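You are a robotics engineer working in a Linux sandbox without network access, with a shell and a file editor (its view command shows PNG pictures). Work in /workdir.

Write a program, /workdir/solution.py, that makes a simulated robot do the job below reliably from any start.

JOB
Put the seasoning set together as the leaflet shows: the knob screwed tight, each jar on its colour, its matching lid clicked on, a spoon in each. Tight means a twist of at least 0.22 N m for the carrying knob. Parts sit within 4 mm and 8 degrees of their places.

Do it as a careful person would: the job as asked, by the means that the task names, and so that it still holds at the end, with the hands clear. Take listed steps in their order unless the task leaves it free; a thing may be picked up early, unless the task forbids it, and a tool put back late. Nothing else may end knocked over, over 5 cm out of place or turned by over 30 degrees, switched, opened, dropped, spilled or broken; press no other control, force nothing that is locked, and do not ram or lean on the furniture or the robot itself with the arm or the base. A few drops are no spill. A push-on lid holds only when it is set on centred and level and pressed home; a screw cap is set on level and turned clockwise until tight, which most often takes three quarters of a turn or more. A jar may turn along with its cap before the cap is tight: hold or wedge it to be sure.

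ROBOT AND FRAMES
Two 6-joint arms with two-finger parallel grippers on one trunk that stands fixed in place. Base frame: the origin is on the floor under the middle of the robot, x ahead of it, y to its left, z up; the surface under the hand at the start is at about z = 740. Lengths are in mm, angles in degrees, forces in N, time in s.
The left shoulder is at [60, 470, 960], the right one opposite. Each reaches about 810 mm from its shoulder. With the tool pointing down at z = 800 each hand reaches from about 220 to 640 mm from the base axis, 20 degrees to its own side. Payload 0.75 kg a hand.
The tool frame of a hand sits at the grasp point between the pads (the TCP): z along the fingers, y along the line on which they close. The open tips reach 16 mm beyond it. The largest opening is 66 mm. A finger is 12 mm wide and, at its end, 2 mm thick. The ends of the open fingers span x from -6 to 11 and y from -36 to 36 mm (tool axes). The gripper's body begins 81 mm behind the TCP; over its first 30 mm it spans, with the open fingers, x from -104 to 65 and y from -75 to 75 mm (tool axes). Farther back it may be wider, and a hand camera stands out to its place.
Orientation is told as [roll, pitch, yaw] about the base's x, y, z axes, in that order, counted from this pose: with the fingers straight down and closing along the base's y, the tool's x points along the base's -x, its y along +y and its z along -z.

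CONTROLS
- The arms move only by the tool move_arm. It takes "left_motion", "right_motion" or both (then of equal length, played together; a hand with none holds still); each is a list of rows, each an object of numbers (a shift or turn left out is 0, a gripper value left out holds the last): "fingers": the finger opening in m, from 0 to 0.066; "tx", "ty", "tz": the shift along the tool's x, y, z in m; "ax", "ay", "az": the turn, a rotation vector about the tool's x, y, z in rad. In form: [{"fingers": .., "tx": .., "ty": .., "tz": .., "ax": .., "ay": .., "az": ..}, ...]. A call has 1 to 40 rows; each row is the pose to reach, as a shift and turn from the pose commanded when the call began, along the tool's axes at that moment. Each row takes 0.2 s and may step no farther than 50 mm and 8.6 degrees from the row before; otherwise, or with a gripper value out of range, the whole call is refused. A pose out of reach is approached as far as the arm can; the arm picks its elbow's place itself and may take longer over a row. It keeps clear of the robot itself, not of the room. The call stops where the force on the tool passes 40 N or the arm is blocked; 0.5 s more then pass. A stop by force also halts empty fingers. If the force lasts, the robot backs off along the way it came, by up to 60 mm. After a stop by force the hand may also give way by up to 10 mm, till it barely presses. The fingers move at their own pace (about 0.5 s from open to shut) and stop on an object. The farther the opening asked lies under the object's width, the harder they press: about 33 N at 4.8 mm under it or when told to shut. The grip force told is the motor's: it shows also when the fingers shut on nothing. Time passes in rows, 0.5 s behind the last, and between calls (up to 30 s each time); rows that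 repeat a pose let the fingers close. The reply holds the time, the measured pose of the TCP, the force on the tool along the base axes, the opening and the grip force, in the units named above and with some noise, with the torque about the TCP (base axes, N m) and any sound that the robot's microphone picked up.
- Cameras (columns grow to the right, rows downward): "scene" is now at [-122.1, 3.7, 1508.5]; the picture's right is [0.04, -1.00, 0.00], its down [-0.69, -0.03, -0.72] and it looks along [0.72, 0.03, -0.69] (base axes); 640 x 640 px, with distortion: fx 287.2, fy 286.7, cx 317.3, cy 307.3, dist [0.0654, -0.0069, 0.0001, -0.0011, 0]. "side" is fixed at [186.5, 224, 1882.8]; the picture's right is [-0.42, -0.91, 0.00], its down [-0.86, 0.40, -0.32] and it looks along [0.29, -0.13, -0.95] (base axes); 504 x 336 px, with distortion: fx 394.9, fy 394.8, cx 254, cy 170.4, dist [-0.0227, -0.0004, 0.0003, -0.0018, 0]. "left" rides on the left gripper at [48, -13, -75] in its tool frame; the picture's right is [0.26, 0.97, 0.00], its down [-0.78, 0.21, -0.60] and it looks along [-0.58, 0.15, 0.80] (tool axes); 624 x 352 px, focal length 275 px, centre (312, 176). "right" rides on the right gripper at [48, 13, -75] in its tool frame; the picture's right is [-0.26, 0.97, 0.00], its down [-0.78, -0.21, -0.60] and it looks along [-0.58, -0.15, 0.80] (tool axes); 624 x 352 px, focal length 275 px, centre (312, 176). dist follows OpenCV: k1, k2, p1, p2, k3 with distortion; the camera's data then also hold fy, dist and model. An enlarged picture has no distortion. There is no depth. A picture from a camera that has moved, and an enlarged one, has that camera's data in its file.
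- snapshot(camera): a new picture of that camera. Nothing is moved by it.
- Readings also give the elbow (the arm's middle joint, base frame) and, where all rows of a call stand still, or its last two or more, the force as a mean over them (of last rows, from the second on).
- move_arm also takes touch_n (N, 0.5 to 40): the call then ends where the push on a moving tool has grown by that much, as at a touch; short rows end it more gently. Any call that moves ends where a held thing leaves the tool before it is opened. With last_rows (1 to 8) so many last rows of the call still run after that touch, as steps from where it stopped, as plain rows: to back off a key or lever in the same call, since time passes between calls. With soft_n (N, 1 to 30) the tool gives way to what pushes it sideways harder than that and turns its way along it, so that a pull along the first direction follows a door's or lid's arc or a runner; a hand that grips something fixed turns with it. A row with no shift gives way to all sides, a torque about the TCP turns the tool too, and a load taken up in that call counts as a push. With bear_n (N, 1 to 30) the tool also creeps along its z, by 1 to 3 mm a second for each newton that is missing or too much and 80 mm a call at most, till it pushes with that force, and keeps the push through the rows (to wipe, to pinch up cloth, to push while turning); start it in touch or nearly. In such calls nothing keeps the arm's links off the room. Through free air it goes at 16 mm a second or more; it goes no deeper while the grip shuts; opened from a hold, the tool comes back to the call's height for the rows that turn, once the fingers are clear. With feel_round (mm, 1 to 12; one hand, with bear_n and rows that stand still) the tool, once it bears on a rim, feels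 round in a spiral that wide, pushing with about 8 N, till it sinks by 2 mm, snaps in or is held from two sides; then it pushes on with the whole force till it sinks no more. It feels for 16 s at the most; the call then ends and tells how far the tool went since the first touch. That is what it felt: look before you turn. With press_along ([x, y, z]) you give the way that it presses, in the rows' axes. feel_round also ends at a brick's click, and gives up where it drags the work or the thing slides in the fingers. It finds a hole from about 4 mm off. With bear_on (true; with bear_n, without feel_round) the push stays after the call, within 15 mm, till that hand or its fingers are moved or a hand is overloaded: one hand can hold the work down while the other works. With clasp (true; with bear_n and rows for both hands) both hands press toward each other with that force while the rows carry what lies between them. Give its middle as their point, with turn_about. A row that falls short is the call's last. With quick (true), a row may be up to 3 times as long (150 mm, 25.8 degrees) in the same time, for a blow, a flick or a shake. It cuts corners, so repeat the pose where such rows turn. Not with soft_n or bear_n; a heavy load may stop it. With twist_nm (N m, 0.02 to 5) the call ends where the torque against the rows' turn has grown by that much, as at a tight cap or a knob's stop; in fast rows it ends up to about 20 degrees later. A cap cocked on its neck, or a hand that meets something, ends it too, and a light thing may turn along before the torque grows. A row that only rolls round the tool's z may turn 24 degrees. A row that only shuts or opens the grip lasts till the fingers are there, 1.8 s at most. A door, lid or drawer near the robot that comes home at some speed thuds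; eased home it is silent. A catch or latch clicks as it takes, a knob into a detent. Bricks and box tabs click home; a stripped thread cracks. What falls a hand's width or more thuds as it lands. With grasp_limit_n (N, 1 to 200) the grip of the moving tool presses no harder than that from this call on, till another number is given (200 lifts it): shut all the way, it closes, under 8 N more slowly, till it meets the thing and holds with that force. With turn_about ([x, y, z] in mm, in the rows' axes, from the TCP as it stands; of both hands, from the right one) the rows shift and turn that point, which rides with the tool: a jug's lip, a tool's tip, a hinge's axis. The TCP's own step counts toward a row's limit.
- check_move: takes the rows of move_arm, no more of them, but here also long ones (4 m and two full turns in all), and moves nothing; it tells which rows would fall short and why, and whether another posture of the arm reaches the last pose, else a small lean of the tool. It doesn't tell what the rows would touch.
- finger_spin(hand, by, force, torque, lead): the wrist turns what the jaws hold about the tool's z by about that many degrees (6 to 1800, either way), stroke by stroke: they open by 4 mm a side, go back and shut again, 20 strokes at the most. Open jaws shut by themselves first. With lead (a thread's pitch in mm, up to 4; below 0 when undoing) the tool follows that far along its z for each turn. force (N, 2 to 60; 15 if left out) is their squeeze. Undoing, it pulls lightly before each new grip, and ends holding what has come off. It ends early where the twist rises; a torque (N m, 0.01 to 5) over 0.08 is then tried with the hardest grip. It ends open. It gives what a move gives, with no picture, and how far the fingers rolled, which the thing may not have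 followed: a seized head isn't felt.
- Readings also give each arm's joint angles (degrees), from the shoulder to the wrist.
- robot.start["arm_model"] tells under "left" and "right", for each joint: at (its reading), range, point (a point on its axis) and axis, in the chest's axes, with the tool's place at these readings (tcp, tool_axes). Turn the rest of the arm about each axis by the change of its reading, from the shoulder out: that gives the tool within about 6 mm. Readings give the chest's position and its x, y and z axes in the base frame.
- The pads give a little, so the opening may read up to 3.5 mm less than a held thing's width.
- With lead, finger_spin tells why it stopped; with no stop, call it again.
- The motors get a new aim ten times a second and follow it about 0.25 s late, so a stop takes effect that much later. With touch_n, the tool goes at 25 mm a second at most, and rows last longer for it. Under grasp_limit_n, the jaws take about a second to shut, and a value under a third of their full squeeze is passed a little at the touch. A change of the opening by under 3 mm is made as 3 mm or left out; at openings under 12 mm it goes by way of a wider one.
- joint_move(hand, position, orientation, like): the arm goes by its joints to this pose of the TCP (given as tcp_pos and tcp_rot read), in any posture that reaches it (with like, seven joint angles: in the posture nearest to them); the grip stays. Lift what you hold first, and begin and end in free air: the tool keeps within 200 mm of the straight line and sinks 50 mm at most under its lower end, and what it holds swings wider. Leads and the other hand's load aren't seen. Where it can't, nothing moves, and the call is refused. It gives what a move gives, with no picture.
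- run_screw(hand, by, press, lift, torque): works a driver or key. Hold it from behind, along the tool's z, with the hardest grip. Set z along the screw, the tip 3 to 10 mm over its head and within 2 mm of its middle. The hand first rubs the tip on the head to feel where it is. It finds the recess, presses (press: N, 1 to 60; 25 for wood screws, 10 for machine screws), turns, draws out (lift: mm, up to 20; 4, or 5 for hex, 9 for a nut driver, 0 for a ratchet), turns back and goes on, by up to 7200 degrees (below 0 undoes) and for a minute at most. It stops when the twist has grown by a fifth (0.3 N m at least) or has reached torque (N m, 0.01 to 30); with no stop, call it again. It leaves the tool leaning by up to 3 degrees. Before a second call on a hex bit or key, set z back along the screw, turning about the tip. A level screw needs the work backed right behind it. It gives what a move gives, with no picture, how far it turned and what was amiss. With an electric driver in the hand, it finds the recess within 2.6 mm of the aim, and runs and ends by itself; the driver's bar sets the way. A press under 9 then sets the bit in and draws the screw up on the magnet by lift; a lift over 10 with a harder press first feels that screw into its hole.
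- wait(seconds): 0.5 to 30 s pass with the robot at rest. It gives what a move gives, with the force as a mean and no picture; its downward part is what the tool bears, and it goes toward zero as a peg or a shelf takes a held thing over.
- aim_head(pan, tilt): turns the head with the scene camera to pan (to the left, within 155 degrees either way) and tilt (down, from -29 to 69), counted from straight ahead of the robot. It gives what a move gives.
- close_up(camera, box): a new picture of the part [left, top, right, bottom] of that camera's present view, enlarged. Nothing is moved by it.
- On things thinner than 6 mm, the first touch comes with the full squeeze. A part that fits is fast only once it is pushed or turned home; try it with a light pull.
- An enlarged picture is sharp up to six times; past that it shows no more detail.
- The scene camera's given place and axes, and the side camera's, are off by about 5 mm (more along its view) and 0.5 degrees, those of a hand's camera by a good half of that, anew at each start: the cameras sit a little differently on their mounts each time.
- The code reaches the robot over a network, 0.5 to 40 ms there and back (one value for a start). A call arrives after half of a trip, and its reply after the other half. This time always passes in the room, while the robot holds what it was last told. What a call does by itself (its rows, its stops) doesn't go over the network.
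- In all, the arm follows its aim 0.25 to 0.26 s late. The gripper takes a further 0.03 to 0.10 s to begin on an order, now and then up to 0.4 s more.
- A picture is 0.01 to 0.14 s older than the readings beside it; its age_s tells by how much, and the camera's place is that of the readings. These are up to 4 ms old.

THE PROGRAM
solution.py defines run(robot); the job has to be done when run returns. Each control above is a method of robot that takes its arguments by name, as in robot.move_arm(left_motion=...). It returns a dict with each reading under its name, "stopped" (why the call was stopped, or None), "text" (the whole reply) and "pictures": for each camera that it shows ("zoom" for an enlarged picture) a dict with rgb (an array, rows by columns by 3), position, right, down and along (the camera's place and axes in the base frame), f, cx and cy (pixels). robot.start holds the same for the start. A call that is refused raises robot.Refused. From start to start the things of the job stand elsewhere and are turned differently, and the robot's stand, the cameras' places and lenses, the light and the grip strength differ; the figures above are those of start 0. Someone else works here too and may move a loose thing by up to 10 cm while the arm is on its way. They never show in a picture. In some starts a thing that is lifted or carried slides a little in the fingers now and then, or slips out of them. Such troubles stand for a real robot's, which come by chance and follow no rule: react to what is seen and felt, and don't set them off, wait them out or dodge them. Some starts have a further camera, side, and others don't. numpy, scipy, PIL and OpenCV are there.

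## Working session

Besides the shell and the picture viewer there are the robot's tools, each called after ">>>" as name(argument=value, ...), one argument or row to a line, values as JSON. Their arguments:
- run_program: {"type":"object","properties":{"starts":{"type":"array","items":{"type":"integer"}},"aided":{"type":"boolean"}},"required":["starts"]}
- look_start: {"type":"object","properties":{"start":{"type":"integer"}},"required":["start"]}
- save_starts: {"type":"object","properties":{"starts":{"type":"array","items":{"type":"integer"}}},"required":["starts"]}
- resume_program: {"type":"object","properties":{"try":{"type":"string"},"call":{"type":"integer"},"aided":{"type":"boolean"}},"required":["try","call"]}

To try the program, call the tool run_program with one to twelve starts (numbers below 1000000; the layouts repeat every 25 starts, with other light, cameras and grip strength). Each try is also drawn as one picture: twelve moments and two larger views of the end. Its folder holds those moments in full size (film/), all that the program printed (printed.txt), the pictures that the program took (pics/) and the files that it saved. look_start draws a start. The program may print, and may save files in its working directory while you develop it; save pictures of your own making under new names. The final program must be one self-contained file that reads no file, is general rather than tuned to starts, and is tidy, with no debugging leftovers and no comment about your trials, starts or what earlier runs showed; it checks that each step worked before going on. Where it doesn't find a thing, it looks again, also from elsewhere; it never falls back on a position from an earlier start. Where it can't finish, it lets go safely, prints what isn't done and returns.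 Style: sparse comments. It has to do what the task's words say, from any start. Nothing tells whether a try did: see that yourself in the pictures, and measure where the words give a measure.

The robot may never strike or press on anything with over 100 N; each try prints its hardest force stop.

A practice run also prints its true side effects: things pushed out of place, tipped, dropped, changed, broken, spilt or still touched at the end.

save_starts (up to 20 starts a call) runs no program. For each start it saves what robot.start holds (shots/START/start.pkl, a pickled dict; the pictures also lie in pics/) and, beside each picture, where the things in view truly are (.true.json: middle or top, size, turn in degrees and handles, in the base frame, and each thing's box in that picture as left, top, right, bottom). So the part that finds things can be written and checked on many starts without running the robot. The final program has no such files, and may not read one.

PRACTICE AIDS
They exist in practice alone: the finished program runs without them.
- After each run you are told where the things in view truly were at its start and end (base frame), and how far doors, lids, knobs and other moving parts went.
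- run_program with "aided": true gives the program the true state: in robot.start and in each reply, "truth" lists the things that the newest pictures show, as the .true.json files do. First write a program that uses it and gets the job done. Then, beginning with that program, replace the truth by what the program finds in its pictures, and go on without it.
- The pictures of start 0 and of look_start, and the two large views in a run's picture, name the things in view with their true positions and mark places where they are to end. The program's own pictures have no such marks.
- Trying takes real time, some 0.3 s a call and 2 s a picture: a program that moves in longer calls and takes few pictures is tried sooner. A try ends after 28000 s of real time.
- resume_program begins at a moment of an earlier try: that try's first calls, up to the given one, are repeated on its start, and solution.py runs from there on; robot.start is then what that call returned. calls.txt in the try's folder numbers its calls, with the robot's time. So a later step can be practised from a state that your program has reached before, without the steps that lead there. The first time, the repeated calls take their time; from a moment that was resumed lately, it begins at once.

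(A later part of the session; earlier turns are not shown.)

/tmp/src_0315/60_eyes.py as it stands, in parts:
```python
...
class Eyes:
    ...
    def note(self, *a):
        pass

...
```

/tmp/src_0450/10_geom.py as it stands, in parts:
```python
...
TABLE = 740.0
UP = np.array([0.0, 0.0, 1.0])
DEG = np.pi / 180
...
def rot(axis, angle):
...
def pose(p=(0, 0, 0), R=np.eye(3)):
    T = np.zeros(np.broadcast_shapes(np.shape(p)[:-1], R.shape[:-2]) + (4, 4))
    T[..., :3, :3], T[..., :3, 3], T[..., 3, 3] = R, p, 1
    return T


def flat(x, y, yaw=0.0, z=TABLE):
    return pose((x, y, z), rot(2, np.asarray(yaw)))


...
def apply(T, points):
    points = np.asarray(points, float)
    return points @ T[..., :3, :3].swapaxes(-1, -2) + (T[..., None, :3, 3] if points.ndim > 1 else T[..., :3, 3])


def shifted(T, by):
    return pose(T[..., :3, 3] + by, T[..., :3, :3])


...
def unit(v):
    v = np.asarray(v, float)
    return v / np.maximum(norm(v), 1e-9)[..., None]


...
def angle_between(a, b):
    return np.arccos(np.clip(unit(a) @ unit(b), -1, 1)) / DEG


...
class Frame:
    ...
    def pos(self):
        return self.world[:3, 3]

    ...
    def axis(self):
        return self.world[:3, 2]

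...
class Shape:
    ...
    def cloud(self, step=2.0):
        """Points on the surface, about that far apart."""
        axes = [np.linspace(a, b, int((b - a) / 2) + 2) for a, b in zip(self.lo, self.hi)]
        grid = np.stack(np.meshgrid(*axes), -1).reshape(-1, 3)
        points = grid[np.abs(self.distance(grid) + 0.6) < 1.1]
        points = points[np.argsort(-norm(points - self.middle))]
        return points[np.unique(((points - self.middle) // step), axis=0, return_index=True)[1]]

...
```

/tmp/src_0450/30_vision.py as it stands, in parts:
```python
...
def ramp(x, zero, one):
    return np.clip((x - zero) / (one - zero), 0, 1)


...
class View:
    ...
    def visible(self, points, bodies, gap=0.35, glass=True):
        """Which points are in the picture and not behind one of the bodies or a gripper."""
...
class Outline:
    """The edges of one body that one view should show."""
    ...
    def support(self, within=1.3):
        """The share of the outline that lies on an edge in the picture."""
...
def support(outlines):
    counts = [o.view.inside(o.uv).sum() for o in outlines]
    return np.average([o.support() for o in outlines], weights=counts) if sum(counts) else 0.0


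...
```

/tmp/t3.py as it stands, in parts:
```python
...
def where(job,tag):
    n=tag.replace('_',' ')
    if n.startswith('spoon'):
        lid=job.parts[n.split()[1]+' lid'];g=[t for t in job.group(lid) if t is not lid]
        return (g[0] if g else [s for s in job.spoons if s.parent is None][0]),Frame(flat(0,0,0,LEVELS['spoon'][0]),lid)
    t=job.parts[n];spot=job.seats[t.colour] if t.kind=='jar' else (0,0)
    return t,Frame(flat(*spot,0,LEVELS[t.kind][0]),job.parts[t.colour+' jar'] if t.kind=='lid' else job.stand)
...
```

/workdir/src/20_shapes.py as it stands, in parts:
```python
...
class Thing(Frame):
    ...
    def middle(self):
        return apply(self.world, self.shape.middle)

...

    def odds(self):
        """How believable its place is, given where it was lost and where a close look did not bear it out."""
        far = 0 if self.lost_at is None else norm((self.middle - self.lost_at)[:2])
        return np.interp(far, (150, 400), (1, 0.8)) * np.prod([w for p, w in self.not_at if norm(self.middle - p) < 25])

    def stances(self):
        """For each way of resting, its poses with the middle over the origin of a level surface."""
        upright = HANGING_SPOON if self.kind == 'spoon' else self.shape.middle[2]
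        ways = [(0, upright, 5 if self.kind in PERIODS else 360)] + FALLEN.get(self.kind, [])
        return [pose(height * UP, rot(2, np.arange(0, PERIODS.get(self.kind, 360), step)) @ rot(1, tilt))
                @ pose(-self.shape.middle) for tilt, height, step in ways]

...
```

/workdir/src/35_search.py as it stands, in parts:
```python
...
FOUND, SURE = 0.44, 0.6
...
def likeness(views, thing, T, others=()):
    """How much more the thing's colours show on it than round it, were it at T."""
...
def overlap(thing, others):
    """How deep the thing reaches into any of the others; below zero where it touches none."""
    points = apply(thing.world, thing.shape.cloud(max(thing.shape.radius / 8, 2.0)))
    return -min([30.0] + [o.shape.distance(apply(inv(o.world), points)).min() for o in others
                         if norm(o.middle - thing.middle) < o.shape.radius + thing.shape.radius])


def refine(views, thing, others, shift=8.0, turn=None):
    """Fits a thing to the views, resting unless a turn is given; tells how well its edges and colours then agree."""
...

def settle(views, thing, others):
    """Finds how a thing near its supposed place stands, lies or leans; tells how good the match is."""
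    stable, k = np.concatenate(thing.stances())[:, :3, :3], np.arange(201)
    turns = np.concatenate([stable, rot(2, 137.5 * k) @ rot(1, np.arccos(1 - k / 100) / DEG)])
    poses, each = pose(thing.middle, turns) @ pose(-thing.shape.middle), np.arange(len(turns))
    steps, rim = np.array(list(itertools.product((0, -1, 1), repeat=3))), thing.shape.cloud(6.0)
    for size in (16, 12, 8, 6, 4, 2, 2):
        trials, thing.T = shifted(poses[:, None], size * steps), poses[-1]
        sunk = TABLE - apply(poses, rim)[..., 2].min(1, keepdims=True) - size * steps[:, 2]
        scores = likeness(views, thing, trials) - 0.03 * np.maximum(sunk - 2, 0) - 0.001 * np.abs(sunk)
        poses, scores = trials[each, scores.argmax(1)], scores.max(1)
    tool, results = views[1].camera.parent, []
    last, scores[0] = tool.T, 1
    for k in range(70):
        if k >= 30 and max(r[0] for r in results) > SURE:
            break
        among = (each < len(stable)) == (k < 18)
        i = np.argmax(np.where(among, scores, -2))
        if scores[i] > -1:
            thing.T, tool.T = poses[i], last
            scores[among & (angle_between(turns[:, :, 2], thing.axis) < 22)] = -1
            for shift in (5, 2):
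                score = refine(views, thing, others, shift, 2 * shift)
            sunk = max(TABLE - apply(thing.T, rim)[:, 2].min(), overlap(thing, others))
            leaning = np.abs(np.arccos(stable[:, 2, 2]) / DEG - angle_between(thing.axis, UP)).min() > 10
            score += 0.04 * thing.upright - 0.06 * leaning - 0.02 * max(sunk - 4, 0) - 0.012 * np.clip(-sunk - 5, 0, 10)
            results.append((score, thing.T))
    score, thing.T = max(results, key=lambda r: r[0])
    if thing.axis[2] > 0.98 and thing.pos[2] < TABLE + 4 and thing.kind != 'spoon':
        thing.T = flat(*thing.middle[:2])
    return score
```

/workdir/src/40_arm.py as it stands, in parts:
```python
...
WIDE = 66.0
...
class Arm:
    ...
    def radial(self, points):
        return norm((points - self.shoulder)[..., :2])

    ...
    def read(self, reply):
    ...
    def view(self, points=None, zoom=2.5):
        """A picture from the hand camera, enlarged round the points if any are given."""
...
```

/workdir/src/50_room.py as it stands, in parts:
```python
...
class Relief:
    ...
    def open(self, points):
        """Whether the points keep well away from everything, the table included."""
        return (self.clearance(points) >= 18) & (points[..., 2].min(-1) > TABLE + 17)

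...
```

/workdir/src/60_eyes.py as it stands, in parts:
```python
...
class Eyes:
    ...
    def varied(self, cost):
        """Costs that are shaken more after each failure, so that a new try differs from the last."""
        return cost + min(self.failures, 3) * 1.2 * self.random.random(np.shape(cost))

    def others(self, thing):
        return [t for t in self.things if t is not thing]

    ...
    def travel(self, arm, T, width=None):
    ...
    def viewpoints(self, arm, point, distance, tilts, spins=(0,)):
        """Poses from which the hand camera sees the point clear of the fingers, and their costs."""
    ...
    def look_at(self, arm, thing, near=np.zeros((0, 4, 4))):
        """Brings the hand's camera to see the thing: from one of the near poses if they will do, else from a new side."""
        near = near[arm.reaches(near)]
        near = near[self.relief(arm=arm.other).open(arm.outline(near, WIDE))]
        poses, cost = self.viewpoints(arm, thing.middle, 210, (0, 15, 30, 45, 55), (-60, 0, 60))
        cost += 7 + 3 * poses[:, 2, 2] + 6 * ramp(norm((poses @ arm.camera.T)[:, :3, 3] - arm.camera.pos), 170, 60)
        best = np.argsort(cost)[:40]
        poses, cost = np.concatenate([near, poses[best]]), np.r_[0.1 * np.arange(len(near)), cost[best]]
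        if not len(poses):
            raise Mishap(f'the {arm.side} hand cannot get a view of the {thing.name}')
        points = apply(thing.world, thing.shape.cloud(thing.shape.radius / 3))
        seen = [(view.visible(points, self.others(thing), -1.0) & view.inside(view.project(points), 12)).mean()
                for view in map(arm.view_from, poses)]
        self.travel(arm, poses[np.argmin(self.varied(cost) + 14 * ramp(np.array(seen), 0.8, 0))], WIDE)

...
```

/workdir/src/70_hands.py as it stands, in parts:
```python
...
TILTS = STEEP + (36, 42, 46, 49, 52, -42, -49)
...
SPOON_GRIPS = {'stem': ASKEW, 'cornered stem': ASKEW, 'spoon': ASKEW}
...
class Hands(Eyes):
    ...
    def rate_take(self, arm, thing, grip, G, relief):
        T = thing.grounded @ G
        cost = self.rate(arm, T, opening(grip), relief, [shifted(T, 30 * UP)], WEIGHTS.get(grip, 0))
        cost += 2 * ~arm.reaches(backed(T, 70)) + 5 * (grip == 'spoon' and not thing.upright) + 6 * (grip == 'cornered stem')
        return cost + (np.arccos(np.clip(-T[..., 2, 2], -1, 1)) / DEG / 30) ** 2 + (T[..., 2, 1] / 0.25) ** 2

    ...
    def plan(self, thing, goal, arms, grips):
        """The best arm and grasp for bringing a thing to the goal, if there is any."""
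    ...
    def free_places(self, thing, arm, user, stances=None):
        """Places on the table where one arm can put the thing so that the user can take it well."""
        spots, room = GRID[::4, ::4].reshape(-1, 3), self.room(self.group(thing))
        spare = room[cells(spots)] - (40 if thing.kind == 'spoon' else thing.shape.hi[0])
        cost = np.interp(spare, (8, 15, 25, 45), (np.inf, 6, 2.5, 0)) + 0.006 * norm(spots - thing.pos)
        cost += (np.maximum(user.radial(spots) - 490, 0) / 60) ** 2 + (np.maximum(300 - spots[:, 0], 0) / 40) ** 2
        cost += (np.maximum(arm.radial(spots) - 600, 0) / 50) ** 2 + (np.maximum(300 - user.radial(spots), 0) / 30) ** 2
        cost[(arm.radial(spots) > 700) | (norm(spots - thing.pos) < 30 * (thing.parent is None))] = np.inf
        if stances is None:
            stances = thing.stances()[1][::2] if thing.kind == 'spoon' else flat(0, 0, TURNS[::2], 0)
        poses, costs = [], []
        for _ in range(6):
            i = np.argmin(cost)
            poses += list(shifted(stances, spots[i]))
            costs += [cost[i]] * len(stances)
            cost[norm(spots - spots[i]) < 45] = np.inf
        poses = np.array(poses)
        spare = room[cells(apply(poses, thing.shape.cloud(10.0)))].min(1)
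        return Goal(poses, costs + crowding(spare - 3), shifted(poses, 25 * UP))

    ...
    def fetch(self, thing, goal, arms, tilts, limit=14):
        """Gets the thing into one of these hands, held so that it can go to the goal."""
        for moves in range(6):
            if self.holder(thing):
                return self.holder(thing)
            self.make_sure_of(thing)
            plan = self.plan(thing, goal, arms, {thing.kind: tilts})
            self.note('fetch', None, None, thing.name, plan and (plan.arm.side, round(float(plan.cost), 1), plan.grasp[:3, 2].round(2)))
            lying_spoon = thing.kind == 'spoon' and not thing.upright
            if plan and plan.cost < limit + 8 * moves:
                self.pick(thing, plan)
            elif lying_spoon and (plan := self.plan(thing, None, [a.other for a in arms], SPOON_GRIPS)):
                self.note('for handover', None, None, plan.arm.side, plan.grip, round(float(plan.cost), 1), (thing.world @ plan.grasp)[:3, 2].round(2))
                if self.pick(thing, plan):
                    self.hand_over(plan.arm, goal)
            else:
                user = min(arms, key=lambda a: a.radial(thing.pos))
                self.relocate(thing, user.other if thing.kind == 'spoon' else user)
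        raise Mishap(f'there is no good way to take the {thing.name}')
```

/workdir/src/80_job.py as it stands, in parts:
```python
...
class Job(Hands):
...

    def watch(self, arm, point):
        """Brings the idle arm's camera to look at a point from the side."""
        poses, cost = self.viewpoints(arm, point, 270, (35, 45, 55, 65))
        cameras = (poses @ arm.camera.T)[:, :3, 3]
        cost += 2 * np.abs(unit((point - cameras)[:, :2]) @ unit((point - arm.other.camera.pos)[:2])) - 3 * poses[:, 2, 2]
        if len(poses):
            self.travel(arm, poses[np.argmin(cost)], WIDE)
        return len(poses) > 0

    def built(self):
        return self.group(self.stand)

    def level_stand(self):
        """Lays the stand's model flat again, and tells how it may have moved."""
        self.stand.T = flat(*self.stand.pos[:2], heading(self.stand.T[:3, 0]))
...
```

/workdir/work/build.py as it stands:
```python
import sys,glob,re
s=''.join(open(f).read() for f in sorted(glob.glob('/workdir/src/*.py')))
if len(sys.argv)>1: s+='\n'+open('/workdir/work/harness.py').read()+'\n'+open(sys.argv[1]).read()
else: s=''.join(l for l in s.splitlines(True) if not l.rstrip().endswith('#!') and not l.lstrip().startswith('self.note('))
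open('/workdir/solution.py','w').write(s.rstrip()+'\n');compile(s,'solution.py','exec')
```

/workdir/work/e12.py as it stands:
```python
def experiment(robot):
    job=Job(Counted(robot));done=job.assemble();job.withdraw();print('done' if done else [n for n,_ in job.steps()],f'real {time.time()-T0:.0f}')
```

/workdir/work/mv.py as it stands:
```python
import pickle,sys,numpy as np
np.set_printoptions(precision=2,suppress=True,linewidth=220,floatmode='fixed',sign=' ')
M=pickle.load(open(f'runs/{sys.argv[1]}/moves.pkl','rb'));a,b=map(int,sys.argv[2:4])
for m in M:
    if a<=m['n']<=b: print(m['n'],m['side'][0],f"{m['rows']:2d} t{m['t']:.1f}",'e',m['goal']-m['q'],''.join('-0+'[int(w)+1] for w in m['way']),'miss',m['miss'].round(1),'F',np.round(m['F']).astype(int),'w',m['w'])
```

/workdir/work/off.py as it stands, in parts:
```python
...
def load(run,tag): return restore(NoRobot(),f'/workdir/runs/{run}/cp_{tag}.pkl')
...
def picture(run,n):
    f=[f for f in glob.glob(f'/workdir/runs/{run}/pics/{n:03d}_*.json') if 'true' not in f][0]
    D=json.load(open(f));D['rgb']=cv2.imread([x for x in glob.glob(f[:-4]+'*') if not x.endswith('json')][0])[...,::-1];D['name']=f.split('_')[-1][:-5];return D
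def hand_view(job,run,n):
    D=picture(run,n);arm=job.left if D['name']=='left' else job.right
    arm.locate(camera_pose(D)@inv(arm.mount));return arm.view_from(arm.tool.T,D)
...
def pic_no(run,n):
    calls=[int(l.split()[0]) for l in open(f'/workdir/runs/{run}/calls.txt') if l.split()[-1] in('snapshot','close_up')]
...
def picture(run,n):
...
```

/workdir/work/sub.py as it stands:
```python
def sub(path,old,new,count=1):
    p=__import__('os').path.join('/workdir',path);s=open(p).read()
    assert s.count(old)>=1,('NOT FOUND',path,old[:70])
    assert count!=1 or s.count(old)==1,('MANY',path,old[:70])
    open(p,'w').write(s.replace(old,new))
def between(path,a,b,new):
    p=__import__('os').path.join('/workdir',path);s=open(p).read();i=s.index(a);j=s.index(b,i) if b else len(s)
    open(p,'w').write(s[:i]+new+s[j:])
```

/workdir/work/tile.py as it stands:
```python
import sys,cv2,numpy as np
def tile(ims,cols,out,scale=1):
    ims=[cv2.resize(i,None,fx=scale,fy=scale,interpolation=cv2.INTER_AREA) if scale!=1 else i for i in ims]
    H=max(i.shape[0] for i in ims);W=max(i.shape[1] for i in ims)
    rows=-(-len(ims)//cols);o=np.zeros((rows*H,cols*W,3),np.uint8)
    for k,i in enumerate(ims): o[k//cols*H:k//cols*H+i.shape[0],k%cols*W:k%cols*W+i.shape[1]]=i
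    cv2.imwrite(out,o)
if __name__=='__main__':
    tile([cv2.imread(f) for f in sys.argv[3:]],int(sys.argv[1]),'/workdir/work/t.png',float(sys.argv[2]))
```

```bash
cd /workdir; echo == 77; grep -A200 "== long_spacer" runs/043_start77/log.txt | grep "fetch\|relocate\|FAIL\|true" | head -24 | cut -c1-150; echo == 59;  grep -B16 "FAILED.*held up" runs/043_start59/log.txt | cut -c1-170;  grep -B5 -A12 "FAILED.*spoon" runs/043_start59/log.txt | cut -c1-170; echo == 75;  grep -B14 "FAILED" runs/043_start75/log.txt | cut -c1-170
```

```text
== 77
[256] fetch knob None
[256] relocate knob left knob 4.3
[272] fetch knob None
[272] relocate knob left knob 5.3
[288] fetch knob None
[288] relocate knob left knob 4.3
[304] fetch knob None
[304] relocate knob left knob 5.0
[320] fetch knob None
[320] relocate knob left knob 4.3
[336] fetch knob None
[336] relocate knob left knob 5.0
** FAILED Mishap('there is no good way to take the knob')
[362] fetch knob None
[362] relocate knob left knob 4.6
[377] fetch knob None
[377] relocate knob left knob 5.0
[393] fetch knob None
[393] relocate knob left knob 4.5
[409] fetch knob None
[409] relocate knob left knob 5.0
[425] fetch knob None
[425] relocate knob left knob 4.4
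[441] fetch knob None
== 59
[475] sight green jar 0.61 [ 2.4  0.6 -0.5]
[478] gripped green jar 53.3 [-1.1  0.1  0.3]
[480] hold green jar 0.62 [ 0.3 -2.1 -4.1 -0.1 -0.2  0. ] [0.79 0.58]
[483] hold green jar 0.67 [-0.5  1.7 -1.7  1.   0.9 -0. ] [0.85 0.72]
[486] swing [0.5  0.22 0.23 0.23 0.2  0.28 0.27 0.13 0.17 0.15 0.18 0.21 0.21 0.21 0.19 0.31 0.31] [0. 0. 0. 0. 0. 0.]
[486] measure green jar 0.57 0.72 0.52 0.72 0.52 0.58 0.68 [-1.2 -0.6  1.4 -0.4  0.4  1.8]
[486] measure green jar 0.82 0.75 0.47 0.56 0.39 0.53 0.44 0.17 [-1.2 -0.6  1.4 -0.4  0.4  1.8]
[487] stage 16 [-0.2  0.2  3.3]
[488] stage 10 [ 0.2 -0.1  0.9]
[490] swing [0.5  0.3  0.32 0.3  0.31 0.26 0.21 0.2  0.22 0.14 0.14 0.35 0.32 0.33 0.16 0.26 0.14] [0. 0. 0. 0. 0. 0.]
[490] measure green jar 0.48 0.55 0.67 0.41 0.0 0.66 0.59 [ 0.1  0.9 -7.6 -0.3  0.1 -0.1]
[490] measure green jar 0.85 0.73 0.34 0.53 0.36 0.5 0.24 [ 0.1  0.9 -7.6 -0.3  0.1 -0.1]
[491] stage 5 [-0.9 -1.1 -4.4]
[492] in [-0.1 -0.4 -0.9]
[493] down 9 [0.4 1.1 3.5]
[494] down -2 [ 1.6  2.1 13.4]
** FAILED Mishap('the green jar is held up on its way in')
== spoon_green_jar call 821 t=1324.8 real=2332 incalls=2152
[834] found spoon 0.7 [532. 388. 753.]
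[839] examine spoon 0.56 0.59 [534. 386. 749.] [-0.96  0.18 -0.19]
[839] examine spoon 0.43 0.59 [534. 386. 749.] [-0.96  0.18 -0.19]
[839] fetch spoon None
** FAILED Mishap('the spoon cannot be taken where it is')
** recover
== rec3 call 839 t=1359.3 real=2388 incalls=2194
[854] examine spoon 0.54 0.64 [534. 385. 750.] [-0.96  0.17 -0.2 ]
[854] examine spoon 0.38 0.64 [534. 385. 750.] [-0.96  0.17 -0.2 ]
[854] fetch spoon None
[854] for handover left cornered stem 50.3 [-0.4  -0.25 -0.88]
[857] sight spoon 0.64 [-1.6  0.4 -1. ]
[861] gripped spoon 2.7 [ 0.5 -2.8 -5.4]
[863] hold spoon 0.67 [ 2.9  1.7 -0.8  4.1 -6.7  0. ] [0.66 0.68]
[863] handover spoon 3.4 [[-0.21, -0.79, -0.57], [340.0, 0.0, 1060.0]] [ 0.46  0.73 -0.5 ] [-0. -0. -1.]
[865] hold spoon 0.59 [ 0.5 -0.1  0.1 -0.2 -0.2  0. ] [0.77 0.65]
[868] take spoon 0.73 0.82 0.29 [-1.1  2.7 -2.3 -0.3  0.3 -0.4]
== 75
[599] measure green lid 0.34 0.66 0.84 0.48 0.44 0.77 0.77 0.72 0.75 0.36 [-4.5  3.9 -3.1 -0.  -0.8 -0.3]
[600] stage 16 [0.4 0.7 0.6]
[601] stage 10 [-0.1  0.3  1.2]
[603] swing [0.5  0.17 0.17 0.14 0.04 0.05 0.33 0.06 0.26 0.11 0.27 0.17 0.17 0.17 0.17 0.19 0.  ] [0. 0. 0. 0. 0. 0.]
[603] measure green lid 0.15 0.66 0.95 0.6 0.0 0.4 0.67 0.5 0.88 [ 0.1 -0.2 -1.1 -0.2 -1.   0.2]
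[603] measure green lid 0.34 0.63 0.81 0.43 0.67 0.65 0.75 0.72 0.75 0.19 [ 0.1 -0.2 -1.1 -0.2 -1.   0.2]
[604] stage 5 [ 0.1 -1.3 -0. ]
[605] in [2.1 2.4 6.3]
[606] work [3.5 1.7 6.3]
[607] work [0.7 3.3 5.8]
[608] press 6 [0.9 3.1 5.2] [-7.2, -6.1, 17.5] False
[609] press 11 [0.4 2.9 4.5] [-5.6, -4.2, 21.7] False
[610] press 16 [0.2 2.6 2.4] [1.5, 0.5, 24.8] False
[611] press 20 [0.2 2.4 2.3] [-5.2, -3.9, 29.1] False
** FAILED Mishap('the green lid does not snap on')
--
[720] in [ 0.1 -0.6  0.2]
[721] down 35 [ 0.5 -0.2  1.3]
[722] down 24 [ 0.7 -0.2 -0.2]
[723] down 12 [ 0.4 -0.6  0.8]
[724] down 0 [-0.7  0.2  0.1]
[728] inspect spoon 0.58 0.82 0.72 0.86 0.85 0.93 0.88 0.0 0.82 0.82 [-0.8  0.5 -0.6 -0.1  0.3 -0. ]
== spoon_red_jar call 728 t=1162.7 real=1998 incalls=1880
[728] fetch spoon None
[728] for handover left spoon 6.5 [ 0.1   0.31 -0.94]
[733] sight spoon 0.78 [-0.7  0.3 -2.5]
[735] sight spoon 0.73 [-0.2  1.5 -3.1]
[738] gripped spoon 16.6 [1.3 2.7 3.6]
[740] hold spoon 0.72 [-2.1  0.7 -0.1  0.8 -1.7 -0. ] [0.68 0.73]
[740] handover spoon inf [[0.29, -0.5, -0.82], [340.0, 0.0, 1060.0]] [ 0.44 -0.8   0.41] [ 0.  0. -1.]
** FAILED Mishap('the spoon cannot be passed to the other hand')
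```

View /workdir/runs/043_start77/map_rec2.png

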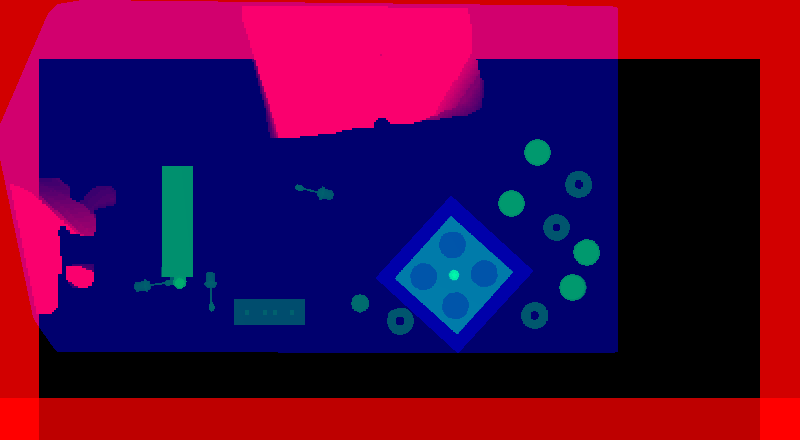

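```bash
cd /workdir; python3 work/tile.py 3 0.8 runs/043_start59/n0475* runs/043_start59/n0480* runs/043_start59/n0483* runs/043_start59/n0486* runs/043_start59/n0490* runs/043_start75/n0596* runs/043_start75/n0599* runs/043_start75/n0603*; grep -B22 "FAILED.*snap" runs/043_start75/log.txt | head -10 | cut -c1-170
```

```text
[584] fetch green lid ('right', 2.9, array([ 0.33,  0.09, -0.94]))
[587] sight green lid 0.9 [-0.1 -0.1  0.2]
[589] sight green lid 0.92 [-0.4  0.1  0.1]
[592] gripped green lid 50.6 [0.6 0.4 0.1]
[594] hold green lid 0.87 [-1.1 -0.4 -0.5 -0.1 -0.   0. ] [1.05 0.88]
[596] hold green lid 0.9 [-0.2  0.   0.1  0.1  0.2 -0. ] [1.08 0.91]
[599] swing [0.51 0.33 0.36 0.41 0.21 0.06 0.14 0.13 0.18 0.1  0.25 0.36 0.36 0.33 0.33 0.29 0.  ] [0. 0. 0. 0. 0. 0.]
[599] measure green lid 0.22 0.66 0.8 0.7 0.38 0.0 0.41 0.74 0.75 0.9 [-4.5  3.9 -3.1 -0.  -0.8 -0.3]
[599] measure green lid 0.34 0.66 0.84 0.48 0.44 0.77 0.77 0.72 0.75 0.36 [-4.5  3.9 -3.1 -0.  -0.8 -0.3]
[600] stage 16 [0.4 0.7 0.6]
```

View /workdir/work/t.png

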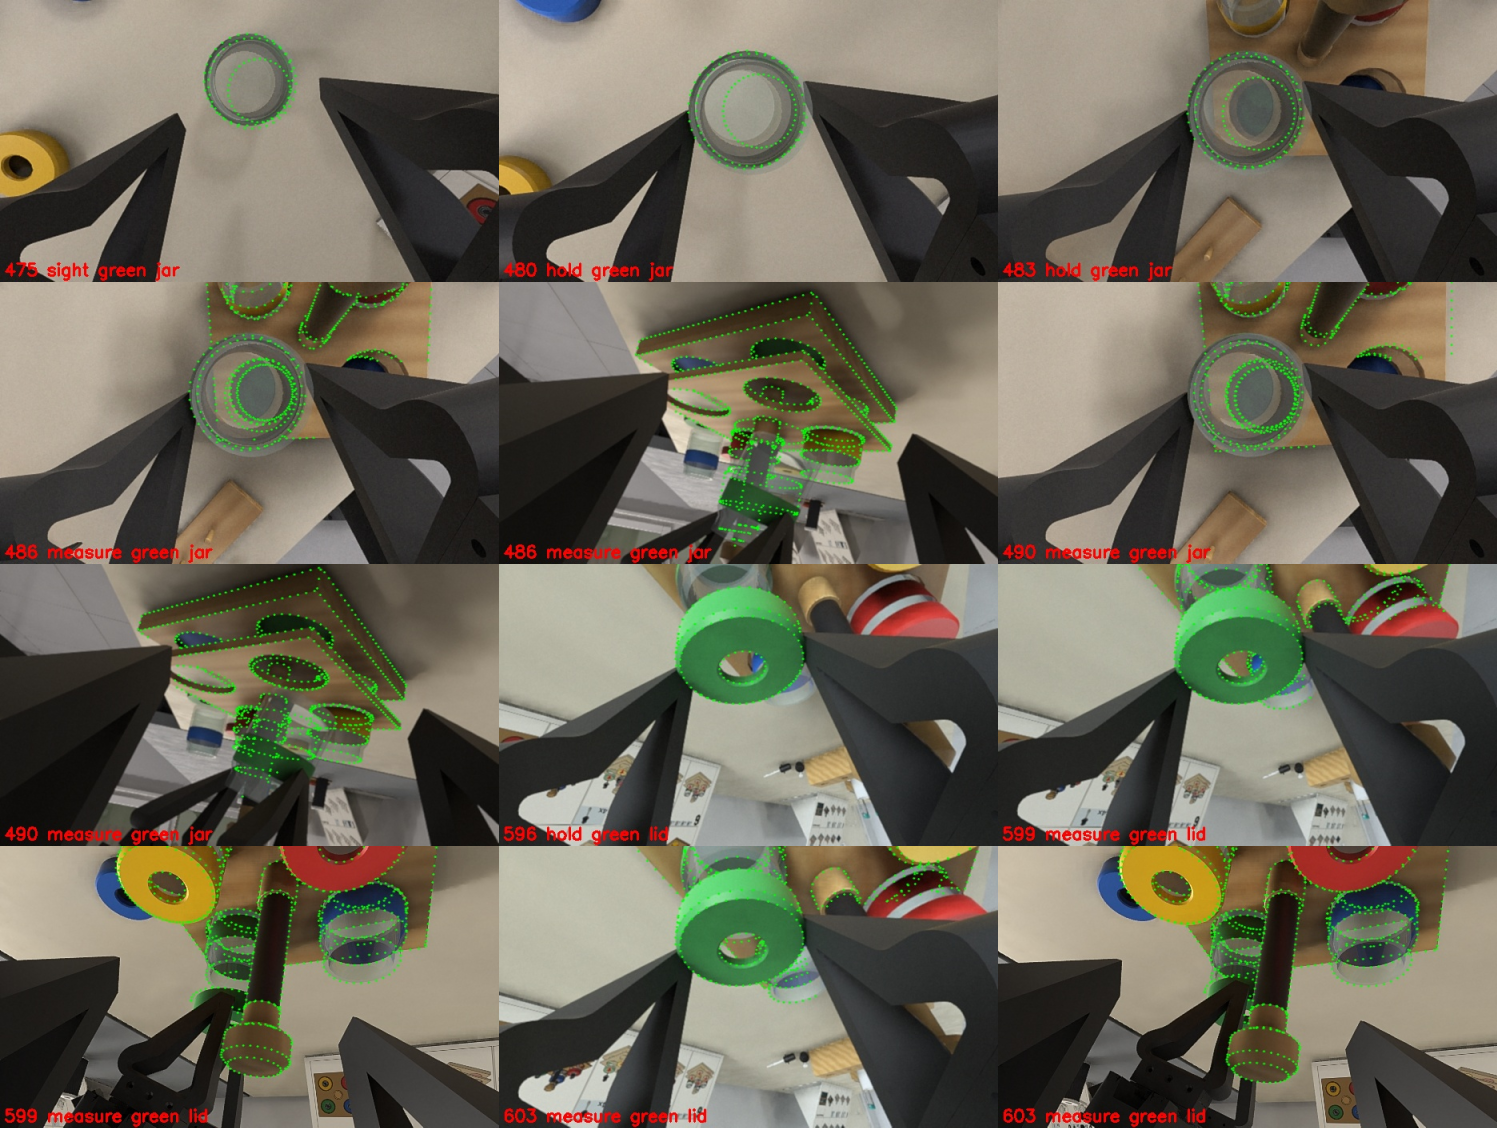

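```bash
cd /workdir; grep -n "green jar" runs/043_start59/log.txt | cut -c1-140 | head -20; ls runs/043_start59/n047*; python3 - <<'E'
import cv2,numpy as np,glob
exec(open('/workdir/work/off.py').read())
r='/workdir/runs/043_start59/'
ims=[];raw=[]
for f in sorted(glob.glob(r+'n047[1-5]*'))+glob.glob(r+'n0480*'):
    ims.append(cv2.imread(f));n=int(f.split('/n')[-1][:4]);raw.append(picture('043_start59',pic_no('043_start59',n))['rgb'][...,::-1])
f=lambda im:cv2.resize(np.ascontiguousarray(im[20:220,215:415]),None,fx=2.4,fy=2.4,interpolation=cv2.INTER_CUBIC)
cv2.imwrite('/workdir/work/t.png',np.vstack([np.hstack([f(i) for i in ims]),np.hstack([f(i) for i in raw])]))
E
python3 work/mv.py 043_start59 470 482
```

```text
12:[14] found green jar 0.65 [ 563. -314.  774.]
38:[76] examine green jar 0.79 0.45 [ 571. -308.  775.] [-0.26 -0.05  0.97]
39:[76] examine green jar 0.16 0.45 [ 571. -308.  775.] [-0.26 -0.05  0.97]
224:[470] fetch green jar ('right', 3.4, array([ 0.25, -0.43, -0.87]))
225:[473] sight green jar 0.61 [-0.5  3.6 -0.1]
226:[475] sight green jar 0.61 [ 2.4  0.6 -0.5]
227:[478] gripped green jar 53.3 [-1.1  0.1  0.3]
228:[480] hold green jar 0.62 [ 0.3 -2.1 -4.1 -0.1 -0.2  0. ] [0.79 0.58]
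229:[483] hold green jar 0.67 [-0.5  1.7 -1.7  1.   0.9 -0. ] [0.85 0.72]
231:[486] measure green jar 0.57 0.72 0.52 0.72 0.52 0.58 0.68 [-1.2 -0.6  1.4 -0.4  0.4  1.8]
232:[486] measure green jar 0.82 0.75 0.47 0.56 0.39 0.53 0.44 0.17 [-1.2 -0.6  1.4 -0.4  0.4  1.8]
236:[490] measure green jar 0.48 0.55 0.67 0.41 0.0 0.66 0.59 [ 0.1  0.9 -7.6 -0.3  0.1 -0.1]
237:[490] measure green jar 0.85 0.73 0.34 0.53 0.36 0.5 0.24 [ 0.1  0.9 -7.6 -0.3  0.1 -0.1]
242:** FAILED Mishap('the green jar is held up on its way in')
245:[499] hold green jar 0.61 [ 2.1 -2.4  0.3 -1.7 -1.6  0. ] [0.79 0.64]
246:[512] fetch green jar ('right', 3.9, array([-0.45, -0.12, -0.88]))
247:[514] sight green jar 0.71 [ 2.2  0.4 -1. ]
248:[516] sight green jar 0.71 [-0.6 -0.2 -0.3]
249:[519] gripped green jar 51.4 [-1.1 -0.3  1.1]
250:[521] hold green jar 0.72 [0.1 0.5 0.5 0.1 0.2 0. ] [0.9  0.72]
runs/043_start59/n0470_9.jpg
runs/043_start59/n0473_0.jpg
runs/043_start59/n0475_1.jpg
471 l 22 t746.7 e [-0.11  0.40 -0.77  0.28  0.85 -0.29] +-+++- miss [-0.40 -0.70 -2.20] F [ 7  2  2] w 65.9
472 r 15 t750.4 e [ 0.14  0.30 -0.12  0.09 -0.08  0.15] -++--- miss [ 0.10 -1.70  2.20] F [ 2  1  4] w 65.9
474 r  4 t751.8 e [ 0.01  0.29  0.10  0.27  0.00 -0.19] -+++-- miss [ 1.10 -0.80  2.80] F [ 2  0  3] w 65.9
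476 r  4 t753.1 e [-0.05  0.31 -0.48  0.03  0.20  0.03] ++++-- miss [-0.90  0.20  0.60] F [ 1  1  3] w 65.9
477 r  1 t754.6 e [ 0.01  0.23 -0.44 -0.19  0.11  0.29] ++++-- miss [-1.10  0.40  0.40] F [-3 -2  4] w 53.3
478 r  1 t755.3 e [ 0.02  0.23 -0.46 -0.19  0.12  0.30] ++++-- miss [-1.10  0.30  0.30] F [-3 -2  4] w 53.3
479 r  3 t756.4 e [ 0.01 -0.48 -0.14 -0.17 -0.01 -0.06] +---++ miss [-1.80  0.20 -4.90] F [ 5  0 -7] w 53.3
481 r 40 t765.3 e [ 23.47  -0.12  28.78 -24.41 -27.41 -47.91] +++--+ miss [  86.70 -113.80  122.80] F [ 18  15   4] w 53.3
482 r 33 t772.4 e [-0.14  0.31 -0.11 -0.11 -0.06 -0.23] +++--+ miss [-1.40  0.80  2.20] F [ 1  1  2] w 53.1
```

View /workdir/work/t.png

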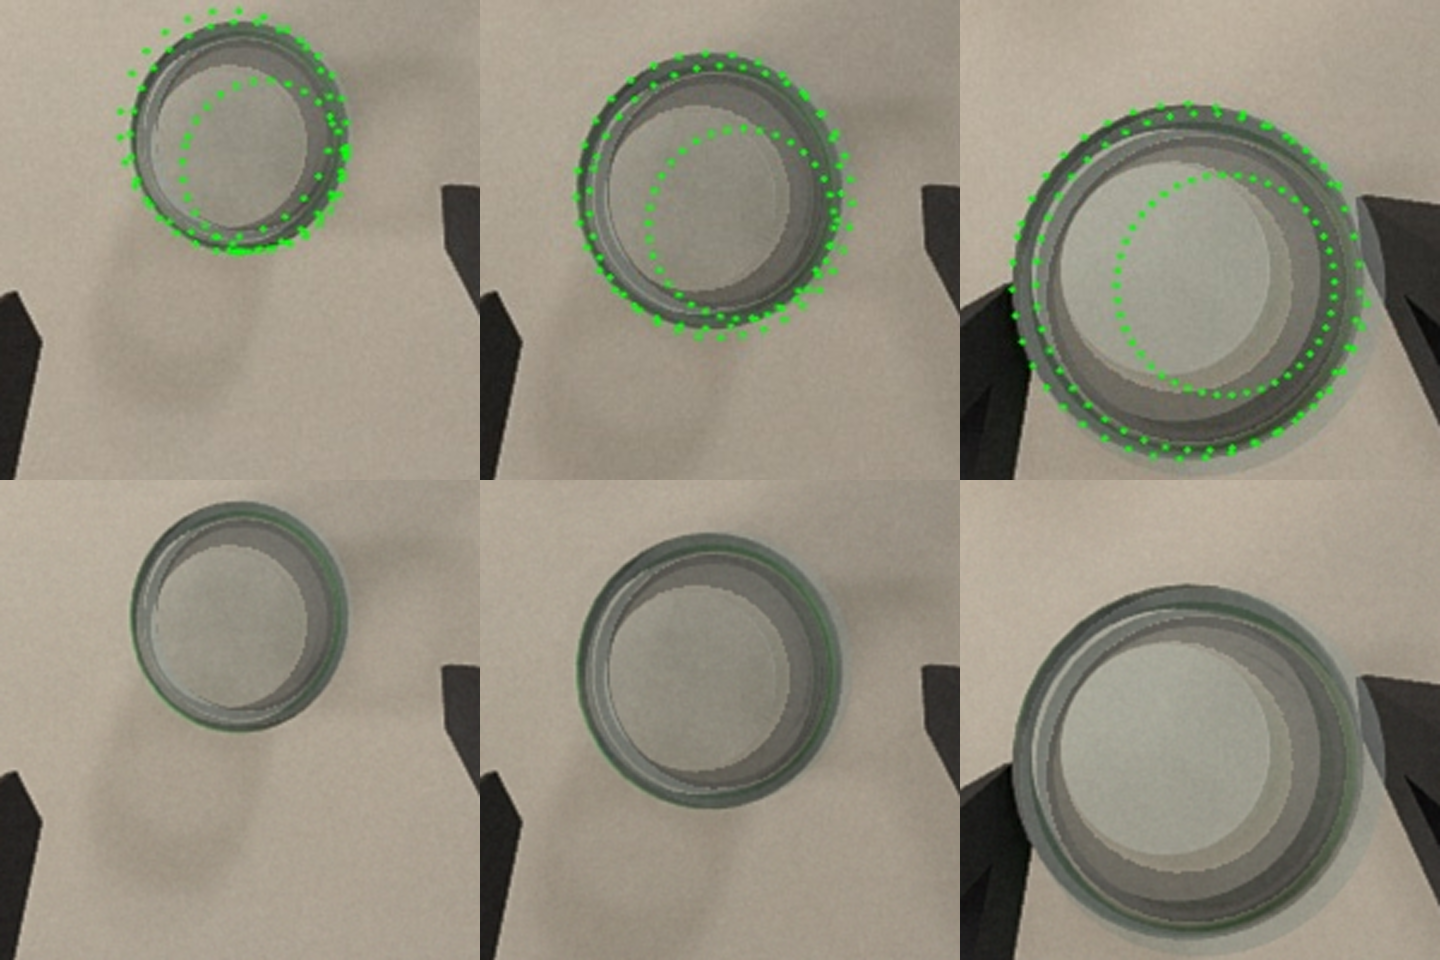

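```bash
cd /workdir; sed -n 72,78p runs/043_start59/calls.txt; cat > /tmp/a.py <<'E'
exec(open('/workdir/work/off.py').read())
run='043_start59'
job=load(run,'finding_the_stand');t=job.parts['green jar'];print(t.middle,t.axis,t.doubtful)
calls=[int(l.split()[0]) for l in open(f'/workdir/runs/{run}/calls.txt') if l.split()[-1] in('snapshot',) and int(l.split()[0])<=76][-2:]
views=[hand_view(job,run,pic_no(run,c)) for c in calls]
T0_=t.T.copy()
for k in range(2):
    for sh in (5,2): s=refine(views,t,job.others(t),sh,2*sh)
    print(s,t.middle,t.axis,[round(Outline(v,t,job.things).support(),2) for v in views],[likeness([v],t,t.world,job.others(t)) for v in views])
t.T=T0_;print(settle(views,t,job.others(t)),t.middle,t.axis)
cv2.imwrite('/workdir/work/t.png',np.hstack([v.rgb[...,::-1] for v in views]))
E
python3 /tmp/a.py
```

```text
72 145.7 s joint_move
73 147.8 s move_arm
74 147.8 s snapshot
75 151.1 s move_arm
76 151.1 s snapshot
77 160.2 s move_arm
78 160.2 s snapshot
[ 568.9  -309.17  774.19] [0. 0. 1.] True
0.5869145993756393 [ 570.1  -308.56  772.44] [0. 0. 1.] [0.74, 0.68] [np.float32(0.3157953), np.float32(0.35819814)]
0.4455570131622759 [ 568.77 -308.87  767.95] [-0.04  0.01  1.  ] [0.55, 0.64] [np.float32(0.14689207), np.float32(0.3186175)]
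0.574982159437523 [ 570.16 -308.63  775.  ] [0. 0. 1.]
```

View /workdir/work/t.png

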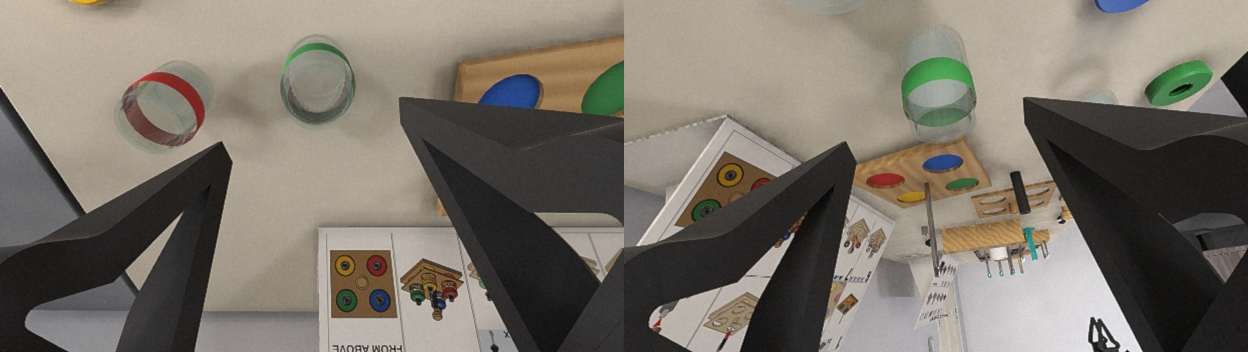

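```bash
cd /workdir; cat > /tmp/ed4.py <<'E'
import sys;sys.path.insert(0,'/workdir/work')
from sub import *
J='/workdir/src/80_job.py';H='/workdir/src/70_hands.py';S='/workdir/src/35_search.py';Y='/workdir/src/60_eyes.py'
between(S,"def settle(",None,'''def settle(views, thing, others):
    """Finds how a thing near its supposed place stands, lies or leans; tells how good the match is."""
    stable, k = np.concatenate(thing.stances())[:, :3, :3], np.arange(201)
    steps, rim = np.array(list(itertools.product((0, -1, 1), repeat=3))), thing.shape.cloud(6.0)
    tool, last = views[1].camera.parent, views[1].camera.parent.T

    def trial(T):
        thing.T, tool.T = T, last
        for shift in (5, 2):
            score = refine(views, thing, others, shift, 2 * shift)
        inside = overlap(thing, others)
        sunk = max(TABLE - apply(thing.T, rim)[:, 2].min(), inside)
        leaning = np.abs(np.arccos(stable[:, 2, 2]) / DEG - angle_between(thing.axis, UP)).min() > 10
        score -= (0.15 if inside < -6 and thing.kind != 'spoon' else 0.06) if leaning else -0.04 * thing.upright
        return score - 0.02 * max(sunk - 4, 0) - 0.012 * np.clip(-sunk - 5, 0, 10), thing.T

    turns = np.concatenate([stable, rot(2, 137.5 * k) @ rot(1, np.arccos(1 - k / 100) / DEG)])
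    poses, each = pose(thing.middle, turns) @ pose(-thing.shape.middle), np.arange(len(turns))
    results, tool.T = [trial(thing.T)], last
    for size in (16, 12, 8, 6, 4, 2, 2):
        trials, thing.T = shifted(poses[:, None], size * steps), poses[-1]
        sunk = TABLE - apply(poses, rim)[..., 2].min(1, keepdims=True) - size * steps[:, 2]
        scores = likeness(views, thing, trials) - 0.03 * np.maximum(sunk - 2, 0) - 0.001 * np.abs(sunk)
        poses, scores = trials[each, scores.argmax(1)], scores.max(1)
    scores[0] = 1
    for k in range(70):
        if k >= 30 and max(r[0] for r in results) > SURE:
            break
        among = (each < len(stable)) == (k < 18)
        i = np.argmax(np.where(among, scores, -2))
        if scores[i] > -1:
            scores[among & (angle_between(turns[:, :, 2], turns[i, :, 2]) < 22)] = -1
            results.append(trial(poses[i]))
    score, thing.T = max(results, key=lambda r: r[0])
    if thing.axis[2] > 0.98 and thing.pos[2] < TABLE + 4 and thing.kind != 'spoon':
        thing.T = flat(*thing.middle[:2])
    return score


''')
sub(H,"""        cost[(arm.radial(spots) > 700)""","""        cost += 8 * (user.radial(spots) > 545)
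        cost[(arm.radial(spots) > 700)""")
sub(H,"""            elif lying_spoon and (plan := self.plan(thing, None, [a.other for a in arms], SPOON_GRIPS)):
""","""            elif lying_spoon and (plan := self.plan(thing, None, [self.left], SPOON_GRIPS)) and 'stem' in plan.grip:
""")
sub(H,"""        return cost + (np.arccos(np.clip(-T[..., 2, 2]""","""        cost += 2.5 * thing.peered_into(apply(T, arm.mount[:3, 3]))
        return cost + (np.arccos(np.clip(-T[..., 2, 2]""")
sub('/workdir/src/20_shapes.py','''    def odds(self):''','''    def peered_into(self, eyes):
        """Whether a jar is seen along its axis from there, when its many rings are easily mistaken for each other."""
        return (self.kind == 'jar') * ramp(angle_between(eyes - self.middle, self.axis), 22, 12)

    def odds(self):''')
sub(Y,"""        self.travel(arm, poses[np.argmin(self.varied(cost) + 14""","""        cost += 4 * thing.peered_into(apply(poses, arm.mount[:3, 3]))
        self.travel(arm, poses[np.argmin(self.varied(cost) + 14""")
between(J,"    def watch(self","    def built(self",'''    def watch(self, arm, point):
        """Brings the idle arm's camera to see, from the side, what the other holds over this point."""
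        poses, cost = self.viewpoints(arm, point, 270, (35, 45, 55, 65))
        cameras, held = (poses @ arm.camera.T)[:, :3, 3], arm.other.held
        cost += 2 * np.abs(unit((point - cameras)[:, :2]) @ unit((point - arm.other.camera.pos)[:2])) - 3 * poses[:, 2, 2]
        points = apply(held.world, held.shape.cloud(held.shape.radius / 3))
        points, bodies = np.vstack([points, points - 25 * UP]), self.built() + arm.other.body
        seen = np.array([view.visible(points, bodies, -1.0).mean() for view in map(arm.view_from, poses)])
        self.note('watch', None, None, seen[np.argmin(cost)].round(2), seen[np.argmin(cost - 6 * seen)].round(2), len(seen)) if len(poses) else 0  #!
        if len(poses):
            self.travel(arm, poses[np.argmin(cost - 6 * seen)], WIDE)
        return len(poses) > 0

''')
E
python3 /tmp/ed4.py; python3 /tmp/a.py; cat > /tmp/b.py <<'E'
exec(open('/workdir/work/off.py').read())
job=load('043_start77','long_spacer');t=job.parts['knob'];print(t.pos)
for arm in job.arms:
    g=job.free_places(t,arm,job.right);p=job.plan(t,g,[arm],{'knob':TILTS});print(arm.side,p and p.cost,np.unique(np.c_[g.poses[:,:2,3],g.costs].round(1),axis=0))
E
python3 /tmp/b.py
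```

```text
[ 568.9  -309.17  774.19] [0. 0. 1.] True
0.5869145993756393 [ 570.1  -308.56  772.44] [0. 0. 1.] [0.74, 0.68] [np.float32(0.3157953), np.float32(0.35819814)]
0.4455570131622759 [ 568.77 -308.87  767.95] [-0.04  0.01  1.  ] [0.55, 0.64] [np.float32(0.14689207), np.float32(0.3186175)]
0.574982159437523 [ 570.16 -308.63  775.  ] [0. 0. 1.]
[297.18 131.65 739.6 ]
left 12.314343305812905 [[276.   56.   16.1]
 [276.   56.   16.2]
 [308.   88.   12.3]
 [340.   56.   16. ]
 [340.   56.   16.1]
 [356.  104.   15.1]
 [404.  104.   17.6]
 [476.   48.   17.6]]
right 8.36328281850781 [[ 276.  -208.     7.4]
 [ 276.  -208.     7.6]
 [ 292.  -344.     6.3]
 [ 292.  -344.     6.4]
 [ 420.  -304.     6.5]
 [ 420.  -304.     6.6]
 [ 468.  -248.     6.2]
 [ 468.  -248.     6.3]
 [ 500.  -384.     6.3]
 [ 500.  -384.     6.4]
 [ 564.  -288.     5.8]
 [ 564.  -288.     5.9]]
```

```bash
cd /workdir; cat > /tmp/ed5.py <<'E'
import sys;sys.path.insert(0,'/workdir/work')
from sub import *
H='/workdir/src/70_hands.py'
sub(H,"        cost += 8 * (user.radial(spots) > 545)\n","        cost += self.varied(8 * (user.radial(spots) > 545))\n")
E
python3 /tmp/ed5.py; python3 work/build.py work/e12.py
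```

```text
(no output)
```

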